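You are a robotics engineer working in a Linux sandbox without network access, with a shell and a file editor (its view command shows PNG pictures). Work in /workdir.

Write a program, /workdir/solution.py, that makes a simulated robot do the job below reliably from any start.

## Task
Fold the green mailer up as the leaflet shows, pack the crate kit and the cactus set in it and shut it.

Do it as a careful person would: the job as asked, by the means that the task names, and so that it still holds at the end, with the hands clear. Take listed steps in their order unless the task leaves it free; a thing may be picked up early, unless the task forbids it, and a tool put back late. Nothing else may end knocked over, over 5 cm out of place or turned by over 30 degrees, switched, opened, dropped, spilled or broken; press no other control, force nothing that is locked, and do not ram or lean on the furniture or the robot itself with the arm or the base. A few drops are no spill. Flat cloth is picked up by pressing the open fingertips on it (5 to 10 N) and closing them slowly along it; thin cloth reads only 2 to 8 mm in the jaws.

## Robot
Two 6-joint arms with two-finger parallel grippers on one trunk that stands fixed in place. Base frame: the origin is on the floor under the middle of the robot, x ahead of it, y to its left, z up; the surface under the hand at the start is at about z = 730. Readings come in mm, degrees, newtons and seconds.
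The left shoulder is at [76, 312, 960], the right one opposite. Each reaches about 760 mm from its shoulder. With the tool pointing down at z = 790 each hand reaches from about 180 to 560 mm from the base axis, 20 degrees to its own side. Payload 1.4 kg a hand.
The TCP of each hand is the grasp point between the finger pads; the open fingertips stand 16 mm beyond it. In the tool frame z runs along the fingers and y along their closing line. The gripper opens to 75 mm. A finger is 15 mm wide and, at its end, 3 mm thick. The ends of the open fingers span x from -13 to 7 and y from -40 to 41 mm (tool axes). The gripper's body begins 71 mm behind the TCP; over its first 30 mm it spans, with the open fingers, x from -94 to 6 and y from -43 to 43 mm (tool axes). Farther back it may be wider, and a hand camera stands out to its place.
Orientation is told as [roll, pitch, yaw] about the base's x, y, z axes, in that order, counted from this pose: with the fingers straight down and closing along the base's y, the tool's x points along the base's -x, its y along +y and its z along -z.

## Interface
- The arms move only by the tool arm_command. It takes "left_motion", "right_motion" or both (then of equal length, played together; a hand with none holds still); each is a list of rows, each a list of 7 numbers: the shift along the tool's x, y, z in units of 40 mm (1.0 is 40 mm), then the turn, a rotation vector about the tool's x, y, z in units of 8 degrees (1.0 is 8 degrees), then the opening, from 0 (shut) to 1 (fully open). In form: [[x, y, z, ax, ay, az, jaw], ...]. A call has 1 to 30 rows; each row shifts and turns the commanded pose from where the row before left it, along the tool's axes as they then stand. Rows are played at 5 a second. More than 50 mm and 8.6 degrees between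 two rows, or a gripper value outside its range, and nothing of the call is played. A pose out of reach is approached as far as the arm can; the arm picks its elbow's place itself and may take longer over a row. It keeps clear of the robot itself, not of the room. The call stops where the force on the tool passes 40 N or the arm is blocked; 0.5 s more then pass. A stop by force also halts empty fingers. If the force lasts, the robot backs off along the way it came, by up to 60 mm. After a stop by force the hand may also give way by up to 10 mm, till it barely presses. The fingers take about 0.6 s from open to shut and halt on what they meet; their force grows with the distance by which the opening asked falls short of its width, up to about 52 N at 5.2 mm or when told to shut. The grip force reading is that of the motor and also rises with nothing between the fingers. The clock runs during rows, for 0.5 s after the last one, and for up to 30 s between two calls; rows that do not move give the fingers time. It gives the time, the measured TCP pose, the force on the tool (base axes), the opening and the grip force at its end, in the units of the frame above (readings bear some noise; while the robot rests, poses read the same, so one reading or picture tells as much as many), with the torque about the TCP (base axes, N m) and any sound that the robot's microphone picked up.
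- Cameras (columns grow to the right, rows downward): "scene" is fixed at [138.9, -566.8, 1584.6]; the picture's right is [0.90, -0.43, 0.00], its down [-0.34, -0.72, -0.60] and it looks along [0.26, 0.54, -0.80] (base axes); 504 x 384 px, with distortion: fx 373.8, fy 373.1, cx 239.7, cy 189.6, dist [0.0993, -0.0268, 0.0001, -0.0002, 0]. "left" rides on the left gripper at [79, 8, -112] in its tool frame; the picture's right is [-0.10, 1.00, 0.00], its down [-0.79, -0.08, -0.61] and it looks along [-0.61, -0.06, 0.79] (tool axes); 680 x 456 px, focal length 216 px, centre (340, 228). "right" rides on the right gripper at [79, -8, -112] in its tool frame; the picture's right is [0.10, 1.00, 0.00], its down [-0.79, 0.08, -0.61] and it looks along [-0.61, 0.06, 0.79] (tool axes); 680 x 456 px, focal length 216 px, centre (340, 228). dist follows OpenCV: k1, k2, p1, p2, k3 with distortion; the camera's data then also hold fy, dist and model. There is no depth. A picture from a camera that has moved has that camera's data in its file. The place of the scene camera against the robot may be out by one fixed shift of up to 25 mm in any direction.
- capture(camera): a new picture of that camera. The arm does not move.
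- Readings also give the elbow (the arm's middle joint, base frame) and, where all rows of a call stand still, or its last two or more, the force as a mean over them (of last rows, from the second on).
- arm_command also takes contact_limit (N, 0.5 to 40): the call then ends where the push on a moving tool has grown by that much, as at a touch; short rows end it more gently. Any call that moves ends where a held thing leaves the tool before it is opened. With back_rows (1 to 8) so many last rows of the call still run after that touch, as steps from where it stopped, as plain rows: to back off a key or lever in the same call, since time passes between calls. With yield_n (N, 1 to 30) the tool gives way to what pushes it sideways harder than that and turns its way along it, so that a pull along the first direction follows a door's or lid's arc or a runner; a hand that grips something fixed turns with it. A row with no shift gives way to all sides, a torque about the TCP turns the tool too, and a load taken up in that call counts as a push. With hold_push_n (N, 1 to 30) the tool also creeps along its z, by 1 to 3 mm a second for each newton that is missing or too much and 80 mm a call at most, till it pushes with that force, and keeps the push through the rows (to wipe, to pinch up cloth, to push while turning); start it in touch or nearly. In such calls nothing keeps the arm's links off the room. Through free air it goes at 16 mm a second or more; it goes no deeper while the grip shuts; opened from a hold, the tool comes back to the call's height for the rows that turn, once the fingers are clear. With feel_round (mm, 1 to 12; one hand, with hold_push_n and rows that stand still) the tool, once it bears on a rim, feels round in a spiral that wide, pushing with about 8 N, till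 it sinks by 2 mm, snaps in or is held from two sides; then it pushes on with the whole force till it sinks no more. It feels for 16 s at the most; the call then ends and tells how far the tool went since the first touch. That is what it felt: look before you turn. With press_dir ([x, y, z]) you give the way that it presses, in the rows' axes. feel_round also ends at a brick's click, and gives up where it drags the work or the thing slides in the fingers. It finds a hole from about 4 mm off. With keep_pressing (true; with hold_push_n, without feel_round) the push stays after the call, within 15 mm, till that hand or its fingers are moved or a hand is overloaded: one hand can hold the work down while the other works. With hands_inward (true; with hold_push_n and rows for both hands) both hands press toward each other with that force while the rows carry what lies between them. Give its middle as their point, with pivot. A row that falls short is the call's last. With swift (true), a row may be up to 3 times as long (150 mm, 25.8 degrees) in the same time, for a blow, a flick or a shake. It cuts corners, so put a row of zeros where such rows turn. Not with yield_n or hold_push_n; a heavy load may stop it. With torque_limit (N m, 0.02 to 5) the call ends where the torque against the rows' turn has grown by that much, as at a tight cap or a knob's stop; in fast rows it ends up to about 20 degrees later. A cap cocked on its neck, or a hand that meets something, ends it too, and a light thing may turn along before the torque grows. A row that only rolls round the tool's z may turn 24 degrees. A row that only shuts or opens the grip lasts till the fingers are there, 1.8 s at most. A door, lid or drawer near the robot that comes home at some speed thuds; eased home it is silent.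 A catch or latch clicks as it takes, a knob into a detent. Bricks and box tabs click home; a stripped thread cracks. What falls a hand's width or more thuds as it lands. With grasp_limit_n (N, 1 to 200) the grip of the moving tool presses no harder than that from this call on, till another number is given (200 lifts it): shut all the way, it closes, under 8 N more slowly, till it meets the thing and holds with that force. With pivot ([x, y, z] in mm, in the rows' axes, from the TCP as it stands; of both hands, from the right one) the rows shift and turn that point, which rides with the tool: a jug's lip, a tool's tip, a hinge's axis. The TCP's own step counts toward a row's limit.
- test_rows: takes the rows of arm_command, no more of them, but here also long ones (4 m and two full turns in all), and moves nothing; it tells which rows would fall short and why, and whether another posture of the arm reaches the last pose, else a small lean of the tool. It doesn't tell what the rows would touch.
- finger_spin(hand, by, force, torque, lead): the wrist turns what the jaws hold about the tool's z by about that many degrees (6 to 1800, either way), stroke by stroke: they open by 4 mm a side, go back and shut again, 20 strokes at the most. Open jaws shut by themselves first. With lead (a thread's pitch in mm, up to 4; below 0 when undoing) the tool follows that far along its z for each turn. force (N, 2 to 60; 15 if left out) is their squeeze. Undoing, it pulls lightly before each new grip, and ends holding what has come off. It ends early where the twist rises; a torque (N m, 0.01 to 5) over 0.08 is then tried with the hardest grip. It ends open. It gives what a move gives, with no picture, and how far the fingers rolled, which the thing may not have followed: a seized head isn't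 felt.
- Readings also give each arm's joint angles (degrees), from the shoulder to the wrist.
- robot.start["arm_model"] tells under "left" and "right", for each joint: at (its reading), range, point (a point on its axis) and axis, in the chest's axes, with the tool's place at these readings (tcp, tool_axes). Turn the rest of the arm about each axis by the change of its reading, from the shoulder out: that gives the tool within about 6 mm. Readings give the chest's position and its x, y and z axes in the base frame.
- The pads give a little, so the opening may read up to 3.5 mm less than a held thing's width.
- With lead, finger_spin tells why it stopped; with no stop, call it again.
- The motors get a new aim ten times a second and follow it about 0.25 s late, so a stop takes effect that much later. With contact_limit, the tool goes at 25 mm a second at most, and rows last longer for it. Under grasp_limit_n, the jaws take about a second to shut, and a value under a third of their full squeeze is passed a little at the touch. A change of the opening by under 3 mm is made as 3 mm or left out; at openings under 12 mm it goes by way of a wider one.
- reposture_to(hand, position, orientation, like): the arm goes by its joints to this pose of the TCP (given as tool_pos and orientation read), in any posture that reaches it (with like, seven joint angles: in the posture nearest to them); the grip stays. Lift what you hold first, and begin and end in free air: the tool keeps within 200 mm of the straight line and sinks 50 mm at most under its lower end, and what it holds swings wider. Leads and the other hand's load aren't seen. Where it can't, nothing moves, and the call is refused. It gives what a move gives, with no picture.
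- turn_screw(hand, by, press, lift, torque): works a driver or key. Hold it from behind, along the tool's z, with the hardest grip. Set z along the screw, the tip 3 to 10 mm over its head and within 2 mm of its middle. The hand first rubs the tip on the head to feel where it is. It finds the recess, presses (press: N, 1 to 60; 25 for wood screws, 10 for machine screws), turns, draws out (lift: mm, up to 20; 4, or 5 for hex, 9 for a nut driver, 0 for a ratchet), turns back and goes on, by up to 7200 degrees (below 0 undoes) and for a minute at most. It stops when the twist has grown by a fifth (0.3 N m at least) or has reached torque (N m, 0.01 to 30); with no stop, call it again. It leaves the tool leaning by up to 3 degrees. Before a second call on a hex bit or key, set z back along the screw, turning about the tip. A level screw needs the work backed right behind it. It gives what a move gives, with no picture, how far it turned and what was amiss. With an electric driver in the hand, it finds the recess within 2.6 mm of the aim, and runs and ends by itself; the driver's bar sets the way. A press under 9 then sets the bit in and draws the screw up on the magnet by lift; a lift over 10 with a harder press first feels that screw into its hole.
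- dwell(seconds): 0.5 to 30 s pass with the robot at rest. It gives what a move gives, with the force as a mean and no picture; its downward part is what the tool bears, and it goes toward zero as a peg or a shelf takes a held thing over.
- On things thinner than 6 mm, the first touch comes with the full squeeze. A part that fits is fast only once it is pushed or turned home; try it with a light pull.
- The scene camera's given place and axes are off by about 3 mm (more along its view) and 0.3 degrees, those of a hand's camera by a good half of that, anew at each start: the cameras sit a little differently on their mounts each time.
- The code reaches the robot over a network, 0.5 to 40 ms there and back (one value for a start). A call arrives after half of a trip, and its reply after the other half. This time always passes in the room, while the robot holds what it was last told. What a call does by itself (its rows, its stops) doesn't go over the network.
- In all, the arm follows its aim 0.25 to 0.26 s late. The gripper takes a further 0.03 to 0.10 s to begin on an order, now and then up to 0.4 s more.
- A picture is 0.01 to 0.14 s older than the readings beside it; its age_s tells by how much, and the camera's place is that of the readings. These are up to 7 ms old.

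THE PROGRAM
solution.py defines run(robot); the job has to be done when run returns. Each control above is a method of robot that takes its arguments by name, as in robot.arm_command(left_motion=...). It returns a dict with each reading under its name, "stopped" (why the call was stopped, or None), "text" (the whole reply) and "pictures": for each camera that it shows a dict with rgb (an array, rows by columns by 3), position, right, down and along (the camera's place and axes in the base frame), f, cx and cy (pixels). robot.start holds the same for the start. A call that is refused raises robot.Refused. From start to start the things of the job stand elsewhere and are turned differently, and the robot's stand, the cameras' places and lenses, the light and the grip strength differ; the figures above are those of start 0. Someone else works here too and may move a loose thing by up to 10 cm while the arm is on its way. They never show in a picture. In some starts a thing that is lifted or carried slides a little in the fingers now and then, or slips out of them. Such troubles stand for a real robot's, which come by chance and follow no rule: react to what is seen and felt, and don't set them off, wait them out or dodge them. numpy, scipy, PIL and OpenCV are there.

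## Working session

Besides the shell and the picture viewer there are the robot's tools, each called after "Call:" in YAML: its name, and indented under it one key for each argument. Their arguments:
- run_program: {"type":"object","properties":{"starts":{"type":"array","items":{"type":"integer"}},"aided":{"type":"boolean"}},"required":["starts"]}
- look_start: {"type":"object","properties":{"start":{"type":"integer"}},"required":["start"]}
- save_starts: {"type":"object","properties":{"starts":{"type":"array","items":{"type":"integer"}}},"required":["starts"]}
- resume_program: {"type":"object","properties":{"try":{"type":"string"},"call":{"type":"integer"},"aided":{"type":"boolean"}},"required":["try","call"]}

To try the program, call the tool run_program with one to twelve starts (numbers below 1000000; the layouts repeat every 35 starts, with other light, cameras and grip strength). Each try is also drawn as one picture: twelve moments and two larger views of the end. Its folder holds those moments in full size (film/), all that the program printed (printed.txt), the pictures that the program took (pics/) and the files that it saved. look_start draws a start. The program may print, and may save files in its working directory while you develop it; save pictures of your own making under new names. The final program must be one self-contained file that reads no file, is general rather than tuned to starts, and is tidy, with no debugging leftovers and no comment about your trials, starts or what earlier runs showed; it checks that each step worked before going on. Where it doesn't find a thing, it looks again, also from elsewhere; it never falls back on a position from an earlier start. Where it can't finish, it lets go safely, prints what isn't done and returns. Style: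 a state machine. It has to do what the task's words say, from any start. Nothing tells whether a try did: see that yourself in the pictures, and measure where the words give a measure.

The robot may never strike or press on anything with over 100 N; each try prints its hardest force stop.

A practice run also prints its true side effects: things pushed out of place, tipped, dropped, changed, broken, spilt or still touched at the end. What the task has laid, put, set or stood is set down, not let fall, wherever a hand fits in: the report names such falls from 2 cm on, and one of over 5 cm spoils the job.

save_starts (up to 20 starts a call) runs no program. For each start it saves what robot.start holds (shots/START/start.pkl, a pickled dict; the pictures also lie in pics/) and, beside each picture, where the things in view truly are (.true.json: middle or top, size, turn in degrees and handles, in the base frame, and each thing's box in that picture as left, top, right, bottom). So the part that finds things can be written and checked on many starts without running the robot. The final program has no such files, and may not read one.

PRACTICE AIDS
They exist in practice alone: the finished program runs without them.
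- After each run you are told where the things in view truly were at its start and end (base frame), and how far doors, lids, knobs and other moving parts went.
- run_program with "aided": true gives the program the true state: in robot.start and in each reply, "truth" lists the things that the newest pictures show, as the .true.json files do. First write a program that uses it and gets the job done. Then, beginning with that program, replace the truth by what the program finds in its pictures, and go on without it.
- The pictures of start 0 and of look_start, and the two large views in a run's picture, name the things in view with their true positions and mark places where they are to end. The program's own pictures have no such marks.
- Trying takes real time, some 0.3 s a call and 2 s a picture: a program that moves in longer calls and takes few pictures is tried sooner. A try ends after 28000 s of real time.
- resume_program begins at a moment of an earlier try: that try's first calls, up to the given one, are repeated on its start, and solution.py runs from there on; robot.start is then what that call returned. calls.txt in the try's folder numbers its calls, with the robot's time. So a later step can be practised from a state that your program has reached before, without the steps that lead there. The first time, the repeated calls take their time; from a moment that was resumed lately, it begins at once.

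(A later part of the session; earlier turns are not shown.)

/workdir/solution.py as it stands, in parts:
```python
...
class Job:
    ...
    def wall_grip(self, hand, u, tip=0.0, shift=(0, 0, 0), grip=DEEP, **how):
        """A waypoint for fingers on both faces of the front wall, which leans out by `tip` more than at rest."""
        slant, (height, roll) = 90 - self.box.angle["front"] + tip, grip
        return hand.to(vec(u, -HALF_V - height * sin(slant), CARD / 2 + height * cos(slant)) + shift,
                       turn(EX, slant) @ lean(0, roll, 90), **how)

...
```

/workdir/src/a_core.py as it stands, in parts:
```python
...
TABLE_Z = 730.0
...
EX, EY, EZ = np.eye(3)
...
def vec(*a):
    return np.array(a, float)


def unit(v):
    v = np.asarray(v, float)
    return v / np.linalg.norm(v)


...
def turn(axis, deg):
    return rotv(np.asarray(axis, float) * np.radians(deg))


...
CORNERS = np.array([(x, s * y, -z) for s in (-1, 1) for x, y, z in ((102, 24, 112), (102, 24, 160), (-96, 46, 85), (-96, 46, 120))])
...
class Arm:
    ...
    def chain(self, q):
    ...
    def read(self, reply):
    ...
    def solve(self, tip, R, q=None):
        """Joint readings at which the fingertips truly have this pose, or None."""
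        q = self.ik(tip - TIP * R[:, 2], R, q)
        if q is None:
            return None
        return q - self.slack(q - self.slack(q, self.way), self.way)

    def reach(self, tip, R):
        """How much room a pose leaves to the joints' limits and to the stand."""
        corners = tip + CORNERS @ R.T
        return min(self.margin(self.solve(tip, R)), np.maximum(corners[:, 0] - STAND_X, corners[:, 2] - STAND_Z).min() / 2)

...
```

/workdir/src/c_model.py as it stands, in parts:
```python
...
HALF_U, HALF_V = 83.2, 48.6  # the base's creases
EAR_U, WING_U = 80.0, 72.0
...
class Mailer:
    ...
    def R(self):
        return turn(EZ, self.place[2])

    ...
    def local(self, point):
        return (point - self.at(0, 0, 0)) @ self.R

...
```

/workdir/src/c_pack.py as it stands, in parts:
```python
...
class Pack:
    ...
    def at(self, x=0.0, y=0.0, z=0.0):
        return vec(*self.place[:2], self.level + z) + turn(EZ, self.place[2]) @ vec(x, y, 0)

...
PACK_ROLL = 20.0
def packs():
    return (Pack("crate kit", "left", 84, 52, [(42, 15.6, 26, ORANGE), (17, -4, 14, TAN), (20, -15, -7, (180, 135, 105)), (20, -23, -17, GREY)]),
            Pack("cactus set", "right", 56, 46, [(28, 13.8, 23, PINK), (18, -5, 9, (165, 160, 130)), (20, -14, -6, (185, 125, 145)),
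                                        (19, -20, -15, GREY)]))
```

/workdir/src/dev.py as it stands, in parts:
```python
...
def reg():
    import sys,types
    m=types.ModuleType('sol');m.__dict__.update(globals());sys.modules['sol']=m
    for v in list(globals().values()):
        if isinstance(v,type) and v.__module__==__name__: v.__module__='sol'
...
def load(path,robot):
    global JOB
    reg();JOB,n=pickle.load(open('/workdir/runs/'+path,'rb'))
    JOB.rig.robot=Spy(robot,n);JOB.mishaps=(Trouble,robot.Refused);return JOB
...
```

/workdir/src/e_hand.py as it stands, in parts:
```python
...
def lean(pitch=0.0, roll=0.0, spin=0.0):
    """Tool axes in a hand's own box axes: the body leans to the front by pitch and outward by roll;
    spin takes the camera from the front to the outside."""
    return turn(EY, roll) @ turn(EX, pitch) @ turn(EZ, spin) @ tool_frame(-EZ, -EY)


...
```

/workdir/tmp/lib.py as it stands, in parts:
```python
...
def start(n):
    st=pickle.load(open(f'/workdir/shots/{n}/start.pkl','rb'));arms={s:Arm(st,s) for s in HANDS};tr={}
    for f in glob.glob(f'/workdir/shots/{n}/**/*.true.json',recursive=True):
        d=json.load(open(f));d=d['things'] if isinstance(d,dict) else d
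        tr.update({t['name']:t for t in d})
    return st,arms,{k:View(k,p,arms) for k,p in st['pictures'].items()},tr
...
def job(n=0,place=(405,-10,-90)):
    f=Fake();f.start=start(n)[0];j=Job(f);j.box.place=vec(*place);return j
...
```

View /workdir/tmp/a.png

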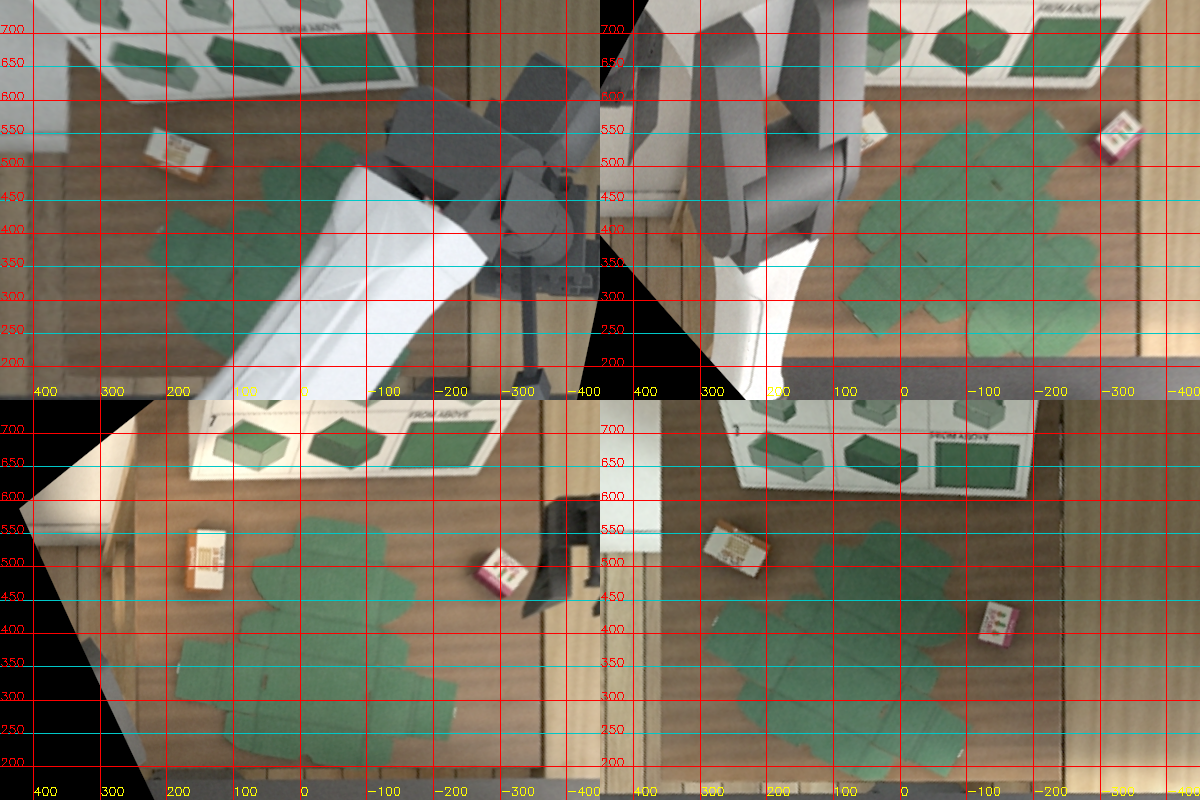

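```bash
cd /workdir && cat tmp/feas.py; f=$(grep -l "would meet the robot" runs/0[78]*/log.txt | tail -1); echo $f; grep -B3 -A4 "would meet the robot" $f | cut -c1-220 | head -20; sed -n 119,124p $(dirname $f)/calls.txt; cat > tmp/r3.py <<'EOF'
exec(open('/workdir/tmp/lib.py').read())
reg();j,n=pickle.load(open('runs/082_start149/ck_s4.pkl','rb'))
print(j.box.place,j.box.angle['front'],j.flat_place)
for x in (345,360,380):
  j.box.place=vec(x,0,-90)
  for tip,sh in ((0,(0,0,0)),(17,(0,0,0)),(23,(0,-12,59)),(29,(0,-15,70))):
    w=j.wall_grip(j.left,25,tip,sh);a=j.left.arm;q=a.solve(w.tip,w.R);print(x,tip,q,round(a.reach(w.tip,w.R)))
print(a.limits.T,a.cal[:6])
EOF
python3 tmp/r3.py; cat src/dry_dev.py
```

```text
exec(open('/workdir/tmp/lib.py').read())
import traceback,multiprocessing as mp
DRY=True;Rig.anchor=Rig.wait=Rig.look=lambda s,n:None;Rig.settle=lambda s,*a,**k:None;Job.observe=lambda *a,**k:1.0;Job.check_grip=lambda *a,**k:None;Job.bring=lambda *a:None
def mv(self,left=(),right=(),free=False,**o):
    plans={s:self.plan(self.arm[s],w) for s,w in zip(HANDS,(left,right)) if w};cl=(np.zeros((1,3)),['x'])
    n=max(len(p) for p in plans.values())
    for k in range(n):
        for s,p in plans.items():
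            if k<len(p): a=self.arm[s];a.row(*p[k]);a.q=a.q_aim;a.gap=max(9,a.jaw*75 or JOB.__dict__[s].gap)
        if k%2==0 or k==n-1: W[:]=np.minimum(W,clear(self,cl)[0][:5])
    self.clicks+=0
Rig.move=mv
def one(p):
    global JOB,W
    JOB=j=job(0,(*p,-90));j.home=vec(*p,-90);b=j.box;out=[];j.flat_place=vec(*p,-90)
    def stow(side):
        h=j.pair(side)[0];j.take=lambda p,h:h;j.seek=lambda p:h;j.spot=lambda *a:True;a=h.arm;a.q=a.q_aim=a.solve(vec(530,a.sign*170,775),j.grip_for(j.packs[0],h,1));j.stow(j.packs[0])
    steps=[('front',j.fold_front),('raise',j.raise_back),('set',j.set_back)]+[(s[0]+e[0]+'ear',lambda s=s,e=e:j.fold_ear(s,e)) for s,e in(('right','back'),('left','back'),('left','front'),('right','front'))]
    steps+=[(s[0]+f.__name__[:4],lambda s=s,f=f:f(s)) for s in('right','left') for f in (j.raise_side,j.roll_side)]+[(s[0]+'stow',lambda s=s:stow(s)) for s in HANDS]+[('tuck',j.fold_tuck)]+[(s[0]+'wing',lambda s=s:j.fold_wing(s)) for s in HANDS]+[('shut',j.shut_lid)]
    for name,f in steps:
        W=np.full(5,99.)
        for h in(j.left,j.right):
            a=h.arm;a.q=a.q_aim=a.solve(vec(270,a.sign*380,900),DOWN);a.cmd=a.fk(a.q)
        try: f()
        except Trouble as e:
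            if 'tab is' not in str(e): out.append(f'{name}:X{str(e)[4]}'+str(np.round(b.local(vec(*map(float,str(e).split('[')[1][:-1].split())))).astype(int).tolist()).replace(' ',''));continue
        bad=[f'{k}{x:.0f}' for k,x,l in zip(('arms','hands','table','joint','plank'),W,(15,5,3,3,8)) if x<l]
        if bad: out.append(name+':'+','.join(bad))
    return f'{p} '+' '.join(out)
with mp.Pool(8) as P: print('\n'.join(P.map(one,eval(sys.argv[1]))))
runs/082_start172/log.txt
105 released r:(64,158,61) e(2,3,1) F(-1,1,-1) g2 l:(20,8,51) e(1,-0,0) F(1,-1,2) g75 :: B=3 lid=6 Lt=3 Rw=4 |357,-11,-89 tilt 10
109 up r:(65,46,113) e(3,-1,-3) F(3,4,-0) g2 l:(20,-0,4) e(-0,3,-2) F(0,-2,17) g75 :: B=77 lid=10 Lo=1 Lt=1 Lw=-2 |353,-16,-90
113 lid l:(17,44,164) e(1,1,-2) F(1,0,1) g2 :: B=65 lid=8 |349,-14,-90 tilt 14
   # 121 ["left hand out of reach, approached as far as the arm can: row 4 (row 4: the arm would meet the robot's body; short by 5.0 mm and 2.0 degrees)"]
122 held l:(15,-67,83) e(-0,4,7) F(-1,2,4) g2 :: B=139 lid=10 Lbe=-7 |394,-18,-91 tilt 1
129 seen lrs 0.96 [403.8 -15.6 -90. ] F~75 B~82 lid~1 ::  |393,-18,-90
CK s5 fold the right back ear call 129 t 279 00:22 cpu 18
131 lid l:(25,56,143) e(1,-0,-0) F(-1,2,5) g2 :: B=86 lid=1 Lbe=-1 |390,-18,-90
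119 249.7 s arm_command
120 251.3 s arm_command
121 252.7 s arm_command
122 268.2 s dwell
123 272.1 s arm_command
124 275.1 s arm_command
[370.8  -1.5 -89.3] 82.15114805790093 [377.7   0.  -90. ]
345 0 [ 48.4  24.1 128.    4.3  80.6 -38.7] 18
345 17 [ 57.7  22.  140.8 -16.3  97.1 -36.7] -4
345 23 [ 63.5   8.8 142.2  -7.  104.7 -34.7] 5
345 29 [ 67.7   7.5 144.9 -10.6 111.7 -34.5] 4
360 0 [ 46.4  25.6 125.3   5.7  79.8 -40.5] 26
360 17 [ 55.2  23.1 138.9 -15.8  95.8 -38.8] 3
360 23 [ 60.7  10.  140.8  -7.5 103.1 -37.1] 5
360 29 [ 64.7   8.5 143.9 -11.6 109.9 -37. ] 4
380 0 [ 44.   27.8 121.5   7.6  78.9 -42.9] 36
380 17 [ 52.1  24.7 136.1 -14.9  94.1 -41.5] 13
380 23 [ 57.2  11.8 138.7  -7.8 101.1 -40.1] 8
380 29 [ 61.   10.1 142.2 -12.6 107.6 -40.2] 4
[[-148.  -88.    2.  -88.    2. -118.]
 [ 173.  118.  175.   88.  178.  118.]] [ 1.5 -0.2 -0.4  1.   1.1 -1.3]
def hand_spheres(gap,sg):
    o=[]
    for t in np.linspace(0,1,6):
        for s in(-1,1):
            for k in(0,.5,1): o.append([-(78*t-2)*k*(t>0),s*(gap/2*(1-t)+(10+gap*.25)*t+2),12-78*t,4+7*t])
    for a in np.linspace(-79,-9,4):
        for b in np.linspace(-28,28,4): o.append([a,b,-86,16])
    for z in np.linspace(-110,-150,3): o.append([-44,0,z,33])
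    for t in np.linspace(0,1,8): o.append([82*t-44*(1-t),8*sg*t,-116*t-125*(1-t),8 if t<1 else 16])
    return np.array(o)
def bodies(a,q,j):
    t=np.linspace(0,1,7)[:,None];cap=lambda a,b,r:np.c_[a+(b-a)*t,np.full(7,r)]
    p,R,Q,A=a.chain(q);rad=unit(Q[4]-Q[5]-A[5]*((Q[4]-Q[5])@A[5]));ax=A[4]*np.sign(A[4]@rad);T=lambda *v:p+R@vec(*v)
    P=np.vstack([cap(Q[2],Q[3],38),cap(Q[3],Q[3],55),cap(Q[4]-ax*24,Q[4]+ax*21,38),cap(Q[5]-R[:,2]*6,Q[5]-R[:,2]*40,35),cap(T(-44,0,-100),T(-44,0,-130),35),cap(T(-57,0,-86),T(-20,0,-86),41),cap(T(-44,0,-140),T(85,8*a.sign,-125),20)])
    p,R=a.fk(q+a.cal[:6]);h=hand_spheres(j*75,a.sign);return P,np.c_[h[:,:3]@R.T+p,h[:,3]]
GRID=np.mgrid[-208:209:6,-104:254:6].reshape(2,-1).T+.1
GR={n:np.c_[GRID[p.holds(GRID)],np.full(p.holds(GRID).sum(),1.5)] for n,p in PANELS.items()}
def cloud(box):
    f=box.frames();return np.vstack([GR[n]@f[n][0].T+f[n][1] for n in PANELS]),sum([[n]*len(GR[n]) for n in PANELS],[])
def clear(rig,cl):
    B=[bodies(a,a.q,a.jaw) for a in rig.arm.values()];P=[b[0] for b in B];S=[b[1] for b in B]
    D=lambda X:np.linalg.norm(X[0][:,None,:3]-X[1][None,:,:3],axis=2)-X[0][:,3:]-X[1][:,3]
    d=D(P);d[28:,28:]=99
    X=np.vstack([s[12:] for s in S]+[p[:28] for p in P]);e=np.linalg.norm(X[:,None,:3]-cl[0],axis=2)-X[:,3:]
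    k=np.unravel_index(e.argmin(),e.shape);Y=np.vstack(S+[p[14:] for p in P])
    plank=(np.linalg.norm(np.maximum(np.c_[Y[:,0]-150,np.abs(Y[:,2]-835)-15],0),axis=1)-Y[:,3]).min()
    return [d.min(),D(S).min(),min((s[36:,2]-s[36:,3]).min() for s in S)-730,min(a.margin(a.q) for a in rig.arm.values()),plank,e.min()],cl[1][k[1]]+'/'+('L','R','arm','arm')[k[0]//(len(S[0])-12)]+str(k[0]%(len(S[0])-12)+12)
def dry_move(self,left=(),right=(),free=False,**o):
    import traceback
    plans={s:self.plan(self.arm[s],w) for s,w in zip(HANDS,(left,right)) if w};m=[];nm=[];cl=cloud(JOB.box)
    for k in range(max(len(p) for p in plans.values())):
        for s,p in plans.items():
            if k<len(p): a=self.arm[s];a.row(*p[k]);a.q=a.q_aim;a.gap=max(6,a.jaw*75 or JOB.__dict__[s].gap)
        c,n=clear(self,cl);m.append(c);nm.append(n)
    m=np.array(m);n=nm[m[:,5].argmin()];m=m.min(0)
    bad=[f'{k} {x:.0f}' for k,x,l in zip(('arms','hands','table','joint','plank',n),m,(25,10,5,4,10,3)) if x<l]
    if bad: print('  tight',bad,[f'{f.name}:{f.line[:40]}' for f in traceback.extract_stack()[1:-1] if f.name not in('go','move','run')][-2:])
```

```bash
cd /workdir && grep -h -r "out of reach, appr" runs/*/log.txt runs/*/printed.txt | cut -c1-420 | sed 's/^ *# [0-9]* //' | sort | uniq | head -20; cat > tmp/r4.py <<'EOF'
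exec(open('/workdir/tmp/lib.py').read())
reg();j,n=pickle.load(open('runs/082_start149/ck_s4.pkl','rb'))
j.box.place=vec(380,0,-90);a=j.left.arm
for tip,sh in ((0,(0,0,0)),(8,(0,0,0)),(17,(0,0,0)),(23,(0,-12,59)),(29,(0,-15,70))):
    w=j.wall_grip(j.left,25,tip,sh);q=a.solve(w.tip,w.R);p,R,pts,ax=a.chain(q)
    J=np.vstack([np.cross(ax,p-pts).T,200*ax.T]);print(tip,np.linalg.svd(J)[1],pts[4],pts[3])
EOF
python3 tmp/r4.py
```

```text
EXC Trouble('a move was cut short: right hand out of reach, approached as far as the arm can: row 3 (row 3: the arm would meet the other arm; short by 5.0 mm and 1.0 degrees)') ["run:j.roll_side('right');save('side1',j)", 'roll_side:actor.go(actor.to(gap=30, push=NO_PUSH, rows=3), a']
EXC Trouble('a move was cut short: right hand out of reach, approached as far as the arm can: row 4 (row 4: the arm would meet the other arm; short by 17.0 mm and 0.0 degrees)') ["run:j.roll_side('right');save('side1',j)", 'roll_side:actor.go(actor.to(gap=30, rows=3), actor.back(70),']
["left hand out of reach, approached as far as the arm can: row 1 (row 1: the arm can't take that pose from this posture; short by 0.0 mm and 3.0 degree"]
["left hand out of reach, approached as far as the arm can: row 1 (row 1: the arm can't take that pose from this posture; short by 0.0 mm and 4.0 degree"]
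["left hand out of reach, approached as far as the arm can: row 1 (row 1: the arm can't take that pose from this posture; short by 0.0 mm and 5.0 degree"]
["left hand out of reach, approached as far as the arm can: row 1 (row 1: the arm would meet the robot's body; short by 20.0 mm and 1.0 degrees)"]
["left hand out of reach, approached as far as the arm can: row 1 (row 1: the arm would meet the robot's body; short by 21.0 mm and 1.0 degrees)"]
["left hand out of reach, approached as far as the arm can: row 1 (row 1: the arm would meet the robot's body; short by 7.0 mm and 1.0 degrees)"]
["left hand out of reach, approached as far as the arm can: row 14 (row 14: the arm would meet the robot's body; short by 8.0 mm and 0.0 degrees)"]
["left hand out of reach, approached as far as the arm can: row 22 (row 22: the arm would meet the robot's body; short by 8.0 mm and 0.0 degrees)"]
["left hand out of reach, approached as far as the arm can: row 27 (row 27: the arm would meet the robot's body; short by 5.0 mm and 0.0 degrees)"]
["left hand out of reach, approached as far as the arm can: row 29 (row 29: the arm would meet the robot's body; short by 4.0 mm and 0.0 degrees)"]
["left hand out of reach, approached as far as the arm can: row 4 (row 4: the arm would meet the robot's body; short by 5.0 mm and 2.0 degrees)"]
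["right hand out of reach, approached as far as the arm can: row 1 (row 1: the arm would meet the robot's body; short by 3.0 mm and 0.0 degrees)"]
["right hand out of reach, approached as far as the arm can: row 1 (row 1: the arm would meet the robot's body; short by 4.0 mm and 0.0 degrees)"]
["right hand out of reach, approached as far as the arm can: row 1 (row 1: the arm would meet the robot's body; short by 4.0 mm and 1.0 degrees)"]
["right hand out of reach, approached as far as the arm can: row 1 (row 1: the arm would meet the robot's body; short by 5.0 mm and 0.0 degrees)"]
["right hand out of reach, approached as far as the arm can: row 1 (row 1: the arm would meet the robot's body; short by 5.0 mm and 1.0 degrees)"]
["right hand out of reach, approached as far as the arm can: row 1 (row 1: the arm would meet the robot's body; short by 7.0 mm and 0.0 degrees)"]
["right hand out of reach, approached as far as the arm can: row 1 (row 1: the arm would meet the robot's body; short by 9.0 mm and 0.0 degrees)"]
0 [727.9 480.2 225.2 206.3 129.3  82.7] [337.1  32.6 960.6] [ 290.2   77.8 1013.3]
8 [734.6 479.3 221.  195.6 123.5  84.2] [305.   31.3 957.8] [ 257.8   83.  1004. ]
17 [734.9 476.8 221.5 183.5 117.9  82.7] [270.   30.3 949.4] [224.5  88.7 988.5]
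23 [709.7 469.  222.7 177.1 113.8  83.7] [ 235.2   28.5 1000. ] [ 193.9   92.5 1034.9]
29 [700.2 464.8 223.5 171.9 110.9  80.6] [ 211.1   27.9 1000.1] [ 173.2   96.  1031.1]
```

```bash
cd /workdir && grep -l "left the tool" runs/082*/log.txt; cat > tmp/r5.py <<'EOF'
exec(open('/workdir/tmp/lib.py').read())
j=job(0,(412,0,-90));j.locked={'left','right'}
def room(pack,hand,R):
    u, v, w = j.box.local(pack.at(z=7) + CORNERS @ R.T).T
    return min(hand.arm.reach(pack.at(z=z), R) for z in (5, 90)),np.max([np.abs(u) - WING_U - 50, v - HALF_V - 20], 0).min()
for k,hand in ((0,j.left),(1,j.right)):
  pack=j.packs[k];tool = hand.flip[:, None] * lean(0, PACK_ROLL, 90) * vec(1, hand.flip[0], 1)
  for x,y in ((540,160),(520,160),(500,160),(520,180),(500,180),(520,220),(540,250),(480,190)):
    o=[]
    for yaw in range(0,180 if k==0 else 90,15):
        pack.place=vec(x,y*hand.arm.sign,yaw)
        r=[room(pack,hand,turn(EZ,yaw+t)@tool) for t in range(0,360,180 if k==0 else 90)]
        b=max(r,key=lambda r:min(r[0]-10,r[1]-5));o.append('%d/%d'%b)
    print(k,x,y,' '.join(o))
# leaflet lean
st,arms,v,tr=start(19);s=v['scene']
def plane(a,b): return np.cross(vec(*a,TABLE_Z)-s.p,vec(*b,TABLE_Z)-s.p)
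d=unit(np.cross(plane((630,165),(750,138)),plane((638,-265),(750,-335))));print(d,np.degrees(np.arctan2(d[0],d[2])))
st,arms,v,tr=start(30);s=v['scene']
d=unit(np.cross(plane((620,237),(750,272)),plane((607,-187),(750,-203))));print(d,np.degrees(np.arctan2(d[0],d[2])))
EOF
python3 tmp/r5.py; python3 tmp/feas.py "[(335,0),(345,0),(355,10),(345,-15)]" | cut -c1-110
```

```text
0 540 160 46/14 42/-24 37/-58 30/-51 3/8 14/0 23/13 31/27 38/44 43/61 46/78 47/49
0 520 160 49/14 46/-24 -18/9 -3/27 11/8 20/-9 7/15 36/7 42/24 47/41 50/58 50/49
0 500 160 52/14 49/-24 -17/-10 -3/8 12/8 24/-9 6/-4 40/-12 46/4 50/21 53/38 53/49
0 520 180 50/34 47/-4 -20/9 -6/28 9/28 20/10 9/15 36/7 42/24 47/41 50/58 51/69
0 500 180 53/34 50/-4 -20/-10 -5/8 9/28 24/10 32/-3 39/-9 46/4 50/21 53/38 54/54
0 520 220 52/74 50/35 46/1 -10/28 4/48 19/50 27/36 35/27 42/30 47/41 51/58 52/74
0 540 250 50/104 48/65 44/31 39/4 32/4 13/80 22/66 30/57 37/52 43/61 47/78 50/94
0 480 190 56/44 53/5 -20/-2 -6/-7 8/8 24/20 35/6 42/-2 48/-7 53/1 56/18 57/34
1 540 160 46/13 47/49 46/78 43/61 38/44 31/27
1 520 160 49/13 50/49 50/58 47/41 42/24 36/7
1 500 160 52/13 53/49 53/38 50/21 46/4 40/-12
1 520 180 50/33 51/69 50/58 47/41 42/24 36/7
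1 500 180 53/33 54/54 53/38 50/21 46/4 50/-4
1 520 220 52/73 52/74 51/58 47/41 42/30 50/35
1 540 250 50/103 50/94 47/78 43/61 37/52 48/65
1 480 190 56/43 57/34 56/18 53/1 48/-7 53/5
[-0.5  0.  -0.9] -149.6891216092163
[-0.5  0.  -0.9] -149.32918643450682
(335, 0) set:plank-22 rroll:arms10,plank7 lroll:arms10,plank7 lwing:plank-18 rwing:plank-18
(345, 0) set:plank-16 rroll:arms12 lroll:arms11 lwing:plank-8 rwing:plank-8
(355, 10) set:plank-7 rroll:arms12 lroll:arms14 lwing:plank-1 rwing:plank-1
(345, -15) set:plank-16 rroll:arms13 lroll:arms10 lwing:plank-8 rwing:plank-8
```

```bash
cd /workdir && wc -l src/*.py && cat b.sh && cat src/a_core.py
```

```text
   396 src/a_core.py
    99 src/b_view.py
   262 src/c_model.py
    98 src/c_pack.py
    55 src/d_cal.py
    98 src/dev.py
    37 src/dry_dev.py
   142 src/e_hand.py
   118 src/f_job.py
   126 src/g_1.py
   111 src/g_2.py
    62 src/g_3.py
   104 src/g_4.py
   155 src/g_5.py
   114 src/g_6.py
   107 src/g_7.py
     3 src/x.py
    33 src/x1.py
    17 src/x2.py
  2137 total
#!/bin/bash
cd /workdir/src; cat a_core.py b_view.py c_model.py c_pack.py d_cal.py e_hand.py f_job.py g_*.py dev.py ${1:-x.py} > ../solution.py 2>/dev/null; cd ..; python3 -m py_compile solution.py
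"""Folds a roll-end mailer, packs two small boxes in it and shuts it."""
import re
from collections import namedtuple
from contextlib import suppress
from functools import partial

import cv2
import numpy as np
from scipy.optimize import least_squares, minimize

# ---------------------------------------------------------------- geometry
TABLE_Z = 730.0
TIP = 16.0  # the fingertips stand this far beyond the TCP
DOWN = np.diag([-1.0, 1.0, -1.0])
EX, EY, EZ = np.eye(3)
HANDS = ("left", "right")


class Trouble(Exception):
    """A step that did not work."""


def vec(*a):
    return np.array(a, float)


def unit(v):
    v = np.asarray(v, float)
    return v / np.linalg.norm(v)


def rotv(v):
    """Rotation matrix of a rotation vector in radians."""
    return cv2.Rodrigues(np.asarray(v, float))[0]


def logm(R):
    return cv2.Rodrigues(np.ascontiguousarray(R))[0].ravel()


def turn(axis, deg):
    return rotv(np.asarray(axis, float) * np.radians(deg))


def from_rpy(r, p, y):
    return turn(EZ, y) @ turn(EY, p) @ turn(EX, r) @ DOWN


def to_rpy(R):
    M = R @ DOWN.T
    return np.degrees([np.arctan2(M[2, 1], M[2, 2]), -np.arcsin(M[2, 0]), np.arctan2(M[1, 0], M[0, 0])])


def sin(deg):
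    return np.sin(np.radians(deg))


def cos(deg):
    return np.cos(np.radians(deg))


def wrap(deg):
    return (deg + 180.0) % 360.0 - 180.0


def tool_frame(along, back):
    """Tool axes: fingers along `along`, the camera's side toward `back`."""
    z = unit(along)
    x = unit(np.asarray(back, float) - z * (z @ back))
    return np.column_stack([x, np.cross(z, x), z])


# ---------------------------------------------------------------- one arm
JOINTS = [0, 1, 3, 4, 5, 6]
GAIN = vec(80, 80, 80, 10, 10, 10)  # N m per radian
LAG = vec(0.17, 0.6, 0.3, 0.25, 0.35, 0.2)  # degrees that friction holds a joint back
# corners of the hand and its camera, from the fingertips; they keep ahead of or above the robot's stand
CORNERS = np.array([(x, s * y, -z) for s in (-1, 1) for x, y, z in ((102, 24, 112), (102, 24, 160), (-96, 46, 85), (-96, 46, 120))])
STAND_X, STAND_Z = 190.0, 880.0
# calibration: joint offsets, camera shift and turn, sag under weight, backlash
CAL_MEAN = np.r_[np.zeros(12), 0, 0.03, 0.08, 0.35, 0.1, 0, -0.12, np.zeros(5)]
CAL_SPREAD = np.r_[[2.0] * 6, [1.5] * 3, [0.2] * 3, 0.01, 0.03, 0.06, 0.2, 0.2, 0.01, [0.08] * 6]


class Arm:
    """Kinematics of one arm, with the difference between read and true pose."""

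    def __init__(self, start, side):
        model = start["arm_model"][side]
        chest = np.array(start["chest position"], float)
        self.side = side
        self.sign = 1 if side == "left" else -1
        self.q0 = np.array(model["at"])[JOINTS]
        self.limits = np.array(model["range"])[JOINTS]
        self.points = np.array(model["point"])[JOINTS] + chest
        self.axes = np.array([unit(a) for a in np.array(model["axis"])[JOINTS]])
        self.tcp0 = np.array(model["tcp"]) + chest
        u, _, vt = np.linalg.svd(np.array(model["tool_axes"]).T)
        self.rot0 = u @ vt
        self.cal = CAL_MEAN.copy()
        self.way = np.zeros(6)  # the way that each joint last went
        self.lag = LAG.copy()
        self.jaw = 1.0
        self.q = self.q0.copy()
        self.read(start)
        self.sync()

    def chain(self, q):
        R, t = np.eye(3), np.zeros(3)
        points, axes = np.zeros((6, 3)), np.zeros((6, 3))
        for i in range(6):
            points[i], axes[i] = R @ self.points[i] + t, R @ self.axes[i]
            step = rotv(self.axes[i] * np.radians(q[i] - self.q0[i]))
            t = t + R @ (self.points[i] - step @ self.points[i])
            R = R @ step
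        return R @ self.tcp0 + t, R @ self.rot0, points, axes

    def fk(self, q):
        return self.chain(q)[:2]

    def ik(self, p, R, q=None):
        """Joint angles for a TCP pose, or None."""
        if q is None:
            d = p - self.points[0]
            q = vec(-self.sign * np.degrees(np.arctan2(d[1], d[0])), 45, 70, 50, 90, 0)
            Rq = self.fk(q)[1]
            q[5] = self.sign * np.degrees(np.arctan2(R[:, 0] @ Rq[:, 1], R[:, 0] @ Rq[:, 0])) * (Rq[:, 2] @ self.chain(q)[3][5]) * self.sign
        q = np.array(q, float)
        for _ in range(40):
            pc, Rc, points, axes = self.chain(q)
            err = np.r_[p - pc, 200 * logm(R @ Rc.T)]
            if np.abs(err).max() < 0.02:
                return q
            jac = np.vstack([np.cross(axes, pc - points).T, 200 * axes.T])
            dq = np.degrees(np.linalg.solve(jac.T @ jac + 25 * np.eye(6), jac.T @ err))
            q = q + dq * min(1.0, 25 / np.abs(dq).max())
        return None

    def margin(self, q):
        """Degrees from the nearest joint limit."""
        if q is None:
            return -99.0
        return min((q - self.limits[:, 0]).min(), (self.limits[:, 1] - q).min())

    def weight_torque(self, q):
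        p, R, pts, axes = self.chain(q)
        middles = [(pts[1] + pts[2]) / 2, (pts[2] + pts[3]) / 2, pts[4], p - R @ vec(40, 0, 110)]
        torque = np.zeros(6)
        for middle, kg, n in zip(middles, (1.3, 1.0, 0.8, 0.7), (2, 3, 4, 6)):
            d = middle - pts[:n]
            torque[:n] += 0.0098 * kg * (d[:, 0] * axes[:n, 1] - d[:, 1] * axes[:n, 0])
        return torque

    def slack(self, q, way, cal=None, torque=None):
        """True minus read joint angles."""
        cal = self.cal if cal is None else cal
        torque = self.weight_torque(q) if torque is None else torque
        return cal[:6] + cal[12:18] * torque + cal[18:24] * way

    def read(self, reply):
        s = self.side
        self.read_pose = np.array(reply[s + "_tool_pos"], float), from_rpy(*reply[s + "_orientation"])
        rough = np.array(reply[s + "_joint angles"], float)[JOINTS]
        fine = self.ik(*self.read_pose, rough)
        self.q = rough if fine is None else (rough + fine) / 2
        self.gap = reply[s + "_finger_gap"]
        self.force = np.array(reply[s + "_wrist_force"], float)

    def sync(self):
        """Takes the commanded pose to be where the arm is."""
        self.cmd = self.read_pose
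        self.q_cmd = self.q.copy()
        self.q_aim = self.q.copy()
        self.push = np.zeros(4)
        self.trim = np.zeros(6)  # how far the commands lead, to bear an unforeseen load

    def pose(self):
        """True place of the fingertips and the tool's axes."""
        return self.pose_at(self.q)

    def pose_at(self, q):
        p, R = self.fk(q + self.slack(q, self.way))
        return p + TIP * R[:, 2], R

    def aim(self):
        return self.pose_at(self.q_aim)

    def hulls(self, whole):
        """Corner points of convex pieces that enclose the hand, or the whole arm."""
        tip, R = self.pose()

        def slab(x0, x1, y0, y1, z):
            return [tip + R @ vec(x, y, -z) for x in (x0, x1) for y in (y0, y1)]

        half = self.gap / 2
        out = [slab(-96, 8, -46, 46, 85) + slab(-96, 8, -46, 46, 120), slab(-80, -8, -36, 36, 120) + slab(-80, -8, -36, 36, 175)]
        for s in (-1, 1):
            knee = slab(-28, 7, s * half, s * (half + 13), 35)
            out += [slab(-8, 7, s * half, s * (half + 4), -1) + knee, knee + slab(-90, 7, s * half * 0.3, s * (half * 0.3 + 34), 85)]
        if whole:
            out.append(slab(-20, 102, -24, 24, 112) + slab(-20, 102, -24, 24, 160))
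            joints = self.chain(self.q + self.cal[:6])[2]
            ball = 55 * np.vstack([np.eye(3), -np.eye(3), np.mgrid[-1:2:2, -1:2:2, -1:2:2].reshape(3, -1).T * 0.58])
            out += [np.vstack([a + ball, b + ball]) for a, b in zip(joints, joints[1:])]
        return [np.array(points) for points in out]

    def solve(self, tip, R, q=None):
        """Joint readings at which the fingertips truly have this pose, or None."""
        q = self.ik(tip - TIP * R[:, 2], R, q)
        if q is None:
            return None
        return q - self.slack(q - self.slack(q, self.way), self.way)

    def reach(self, tip, R):
        """How much room a pose leaves to the joints' limits and to the stand."""
        corners = tip + CORNERS @ R.T
        return min(self.margin(self.solve(tip, R)), np.maximum(corners[:, 0] - STAND_X, corners[:, 2] - STAND_Z).min() / 2)

    def reaching(self, tip, pitch=0.0, twist=np.eye(3)):
        """Tool axes that point away from the shoulder, pitched no farther than it takes to get there; or None."""
        bearing = np.degrees(np.arctan2(*(tip - self.points[0])[1::-1]))
        tools = (turn(EZ, bearing) @ turn(EY, pitch - more) @ twist @ DOWN for more in range(0, 65, 5))
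        return next((R for R in tools if self.reach(tip, R) > 8), None)

    def row(self, q, push, jaw):
        """The next row: aims at joint angles q, ahead of friction, pushing with `push` newtons."""
        self.way = np.clip(self.way + (q - self.q_aim) / 0.1, -1, 1)
        self.q_aim, self.push, self.jaw = q, push, jaw
        return self.row_to(q + self.way * self.lag + self.trim + self.wind_up(q, push))

    def wind_up(self, q, push):
        if not push.any():
            return np.zeros(6)
        p, R, points, axes = self.chain(q)
        spot = p + TIP * R[:, 2] + push[3] * R[:, 1]
        return np.degrees(np.cross(axes, spot - points) @ push[:3] / 1000 / GAIN)

    def row_to(self, q_cmd):
        q_cmd = np.clip(q_cmd, self.limits[:, 0] + 0.5, self.limits[:, 1] - 0.5)
        p0, R0 = self.cmd
        p, R = self.fk(q_cmd)
        shift, spin = R0.T @ (p - p0), np.degrees(logm(R0.T @ R))
        share = min(1.0, 49 / max(np.linalg.norm(shift), 1e-9), 8.5 / max(np.linalg.norm(spin), 1e-9))
        shift, spin = shift * share, spin * share
        self.cmd = p0 + R0 @ shift, R0 @ rotv(np.radians(spin))
        self.q_cmd = q_cmd
        return [float(x) for x in (*(shift / 40), *(spin / 8), self.jaw)]

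    def learn_lag(self):
        """At rest in free air: notes how far each joint stays behind its command."""
        seen = np.clip((self.q_cmd - self.q) * self.way, 0.4 * LAG, 1.8 * LAG)
        moved = (np.abs(self.way) > 0.99) & (np.abs(self.q_aim - self.q) < 0.8)
        self.lag += 0.15 * moved * (seen - self.lag)

    def mend_row(self):
        """A row that takes out what is left between aim and reading."""
        err = self.q_aim - self.q
        q_cmd = self.q_cmd.copy()
        for j in np.flatnonzero(np.abs(err) > vec(0.06, 0.06, 0.07, 0.12, 0.15, 0.3)):
            way = np.sign(err[j])
            if way * (self.q_cmd[j] - self.q[j]) > 0.5 * self.lag[j]:
                q_cmd[j] += err[j]
            else:
                q_cmd[j] = self.q_aim[j] + 0.9 * way * self.lag[j]
            self.way[j] = way
        return self.row_to(q_cmd)


class Way:
    """A waypoint: fingertips' place, tool axes, and how to get there."""

    def __init__(self, tip=None, R=None, jaw=None, push=None, speed=30.0, rows=1, joints=False):
        self.tip, self.R, self.jaw, self.push = tip, R, jaw, push
        self.speed, self.rows, self.joints = speed, rows, joints


# ---------------------------------------------------------------- both arms
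class Rig:
    """Plays waypoints on both arms."""

    def __init__(self, robot):
        self.robot = robot
        self.reply = robot.start
        self.arm = {side: Arm(robot.start, side) for side in HANDS}
        self.clicks = 0
        self.scene_mend = None

    def plan(self, arm, ways):
        """Joint angles, push and opening for each row of a list of waypoints."""
        steps = []
        q, push, jaw = arm.q_aim, arm.push, arm.jaw
        tip, R = arm.aim()
        for way in ways:
            tip1 = tip if way.tip is None else np.asarray(way.tip, float)
            R1 = R if way.R is None else way.R
            push1 = push if way.push is None else np.r_[way.push, 0.0][:4]
            jaw1 = jaw if way.jaw is None else way.jaw
            spin = logm(R.T @ R1)
            n = max(way.rows, np.linalg.norm(tip1 - tip) / way.speed,
                    np.degrees(np.linalg.norm(spin)) / min(7.0, way.speed * 0.6))
            q_from, q_to = q, arm.solve(tip1, R1) if way.joints else None
            if way.joints:
                if arm.margin(q_to) < 1:
                    raise Trouble("the %s hand cannot reach %s" % (arm.side, np.round(tip1)))
                poses = [arm.fk(q + (q_to - q) * k / 8) for k in range(9)]
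                n = max([n] + [8 * max(np.linalg.norm(b[0] - a[0]) / way.speed,
                                       np.degrees(np.linalg.norm(logm(a[1].T @ b[1]))) / 7)
                               for a, b in zip(poses, poses[1:])])
            n = int(np.ceil(n - 1e-6))
            for k in range(1, n + 1):
                s = k / n
                if way.joints:
                    q = q_from + (q_to - q_from) * s
                elif way.tip is not None or way.R is not None:
                    q = arm.solve(tip + (tip1 - tip) * s, R @ rotv(spin * s), q)
                    if arm.margin(q) < 0.5:
                        raise Trouble("the %s hand cannot reach %s" % (arm.side, np.round(tip1)))
                steps.append((q, push + (push1 - push) * s, jaw + (jaw1 - jaw) * s))
            tip, R, push, jaw = tip1, R1, push1, jaw1
        return steps

    def take_in(self, reply):
        self.reply = reply
        self.clicks += reply["text"].count("click")
        for arm in self.arm.values():
            arm.read(reply)

    def send(self, rows, **options):
        """Plays rows and tells how many were done: fewer only if the fingers lost touch with something."""
        self.take_in(self.robot.arm_command(**{side + "_motion": r for side, r in rows.items()}, **options))
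        stop, text = self.reply["stopped"], self.reply["text"]
        if not stop:
            if any(float(x) > 7 for pair in re.findall(r"short by ([\d.]+) mm and ([\d.]+)", text) for x in pair):
                raise Trouble("a pose is out of reach")
            return max(len(r) for r in rows.values())
        for arm in self.arm.values():  # a stop resets the commanded poses of both arms
            arm.cmd = arm.read_pose
        for side in rows:
            self.arm[side].sync()
        if "left the tool" not in stop:
            raise Trouble("a move was cut short: " + stop)
        for side in set(HANDS) - set(rows):
            self.send({side: [self.arm[side].row_to(self.arm[side].q_cmd) for _ in range(3)]})
        return int(re.search(r"stopped in row (\d+)", text + "stopped in row 1").group(1)) - 1

    def move(self, left=(), right=(), free=False, carrying=False, **options):
        """Plays the waypoints; `free` says that the hands end in free air, `carrying` that a thing must stay in them."""
        plans = {side: self.plan(self.arm[side], ways) for side, ways in zip(HANDS, (left, right)) if ways}
        first, total, stops = 0, max(len(p) for p in plans.values()), 0
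        while first < total:
            count = min(30, total - first)
            rows = {}
            for side, steps in plans.items():
                arm = self.arm[side]
                if first < len(steps):
                    part = [arm.row(*step) for step in steps[first:first + count]]
                    rows[side] = part + [[0.0] * 6 + [arm.jaw]] * (count - len(part))
            done = self.send(rows, **options)
            first, stops = first + done, stops + (done < count)
            if stops > (0 if carrying else 5):
                raise Trouble("something slipped from the fingers")
        if free:
            for side in plans:
                self.arm[side].learn_lag()

    def go(self, side, *ways, **options):
        self.move(**{side: ways}, **options)

    def settle(self, *sides, within=0.8, tries=3):
        """In free air: corrects until the fingertips are where they were aimed."""
        for _ in range(tries):
            off = [s for s in sides if np.linalg.norm(self.arm[s].pose()[0] - self.arm[s].aim()[0]) > within]
            if not off:
                return
            self.send({s: [self.arm[s].mend_row()] for s in off})

    def anchor(self, side):
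        """Gives the commanded pose outright, since rows only tell its changes and their errors add up."""
        place, R = self.arm[side].cmd
        with suppress(self.robot.Refused):
            self.take_in(self.robot.reposture_to(hand=side, position=place.tolist(), orientation=to_rpy(R).tolist(),
                                                 like=self.reply[side + "_joint angles"]))

    def halt(self, side):
        """Lets an arm stay where it is, without pushing."""
        self.arm[side].sync()
        self.anchor(side)

    def wait(self, seconds):
        self.take_in(self.robot.dwell(seconds=seconds))

    def picture(self, name):
        return self.robot.capture(camera=name)["pictures"][name]

    def look(self, name):
        return View(name, self.picture(name), self.arm, self.scene_mend)
```

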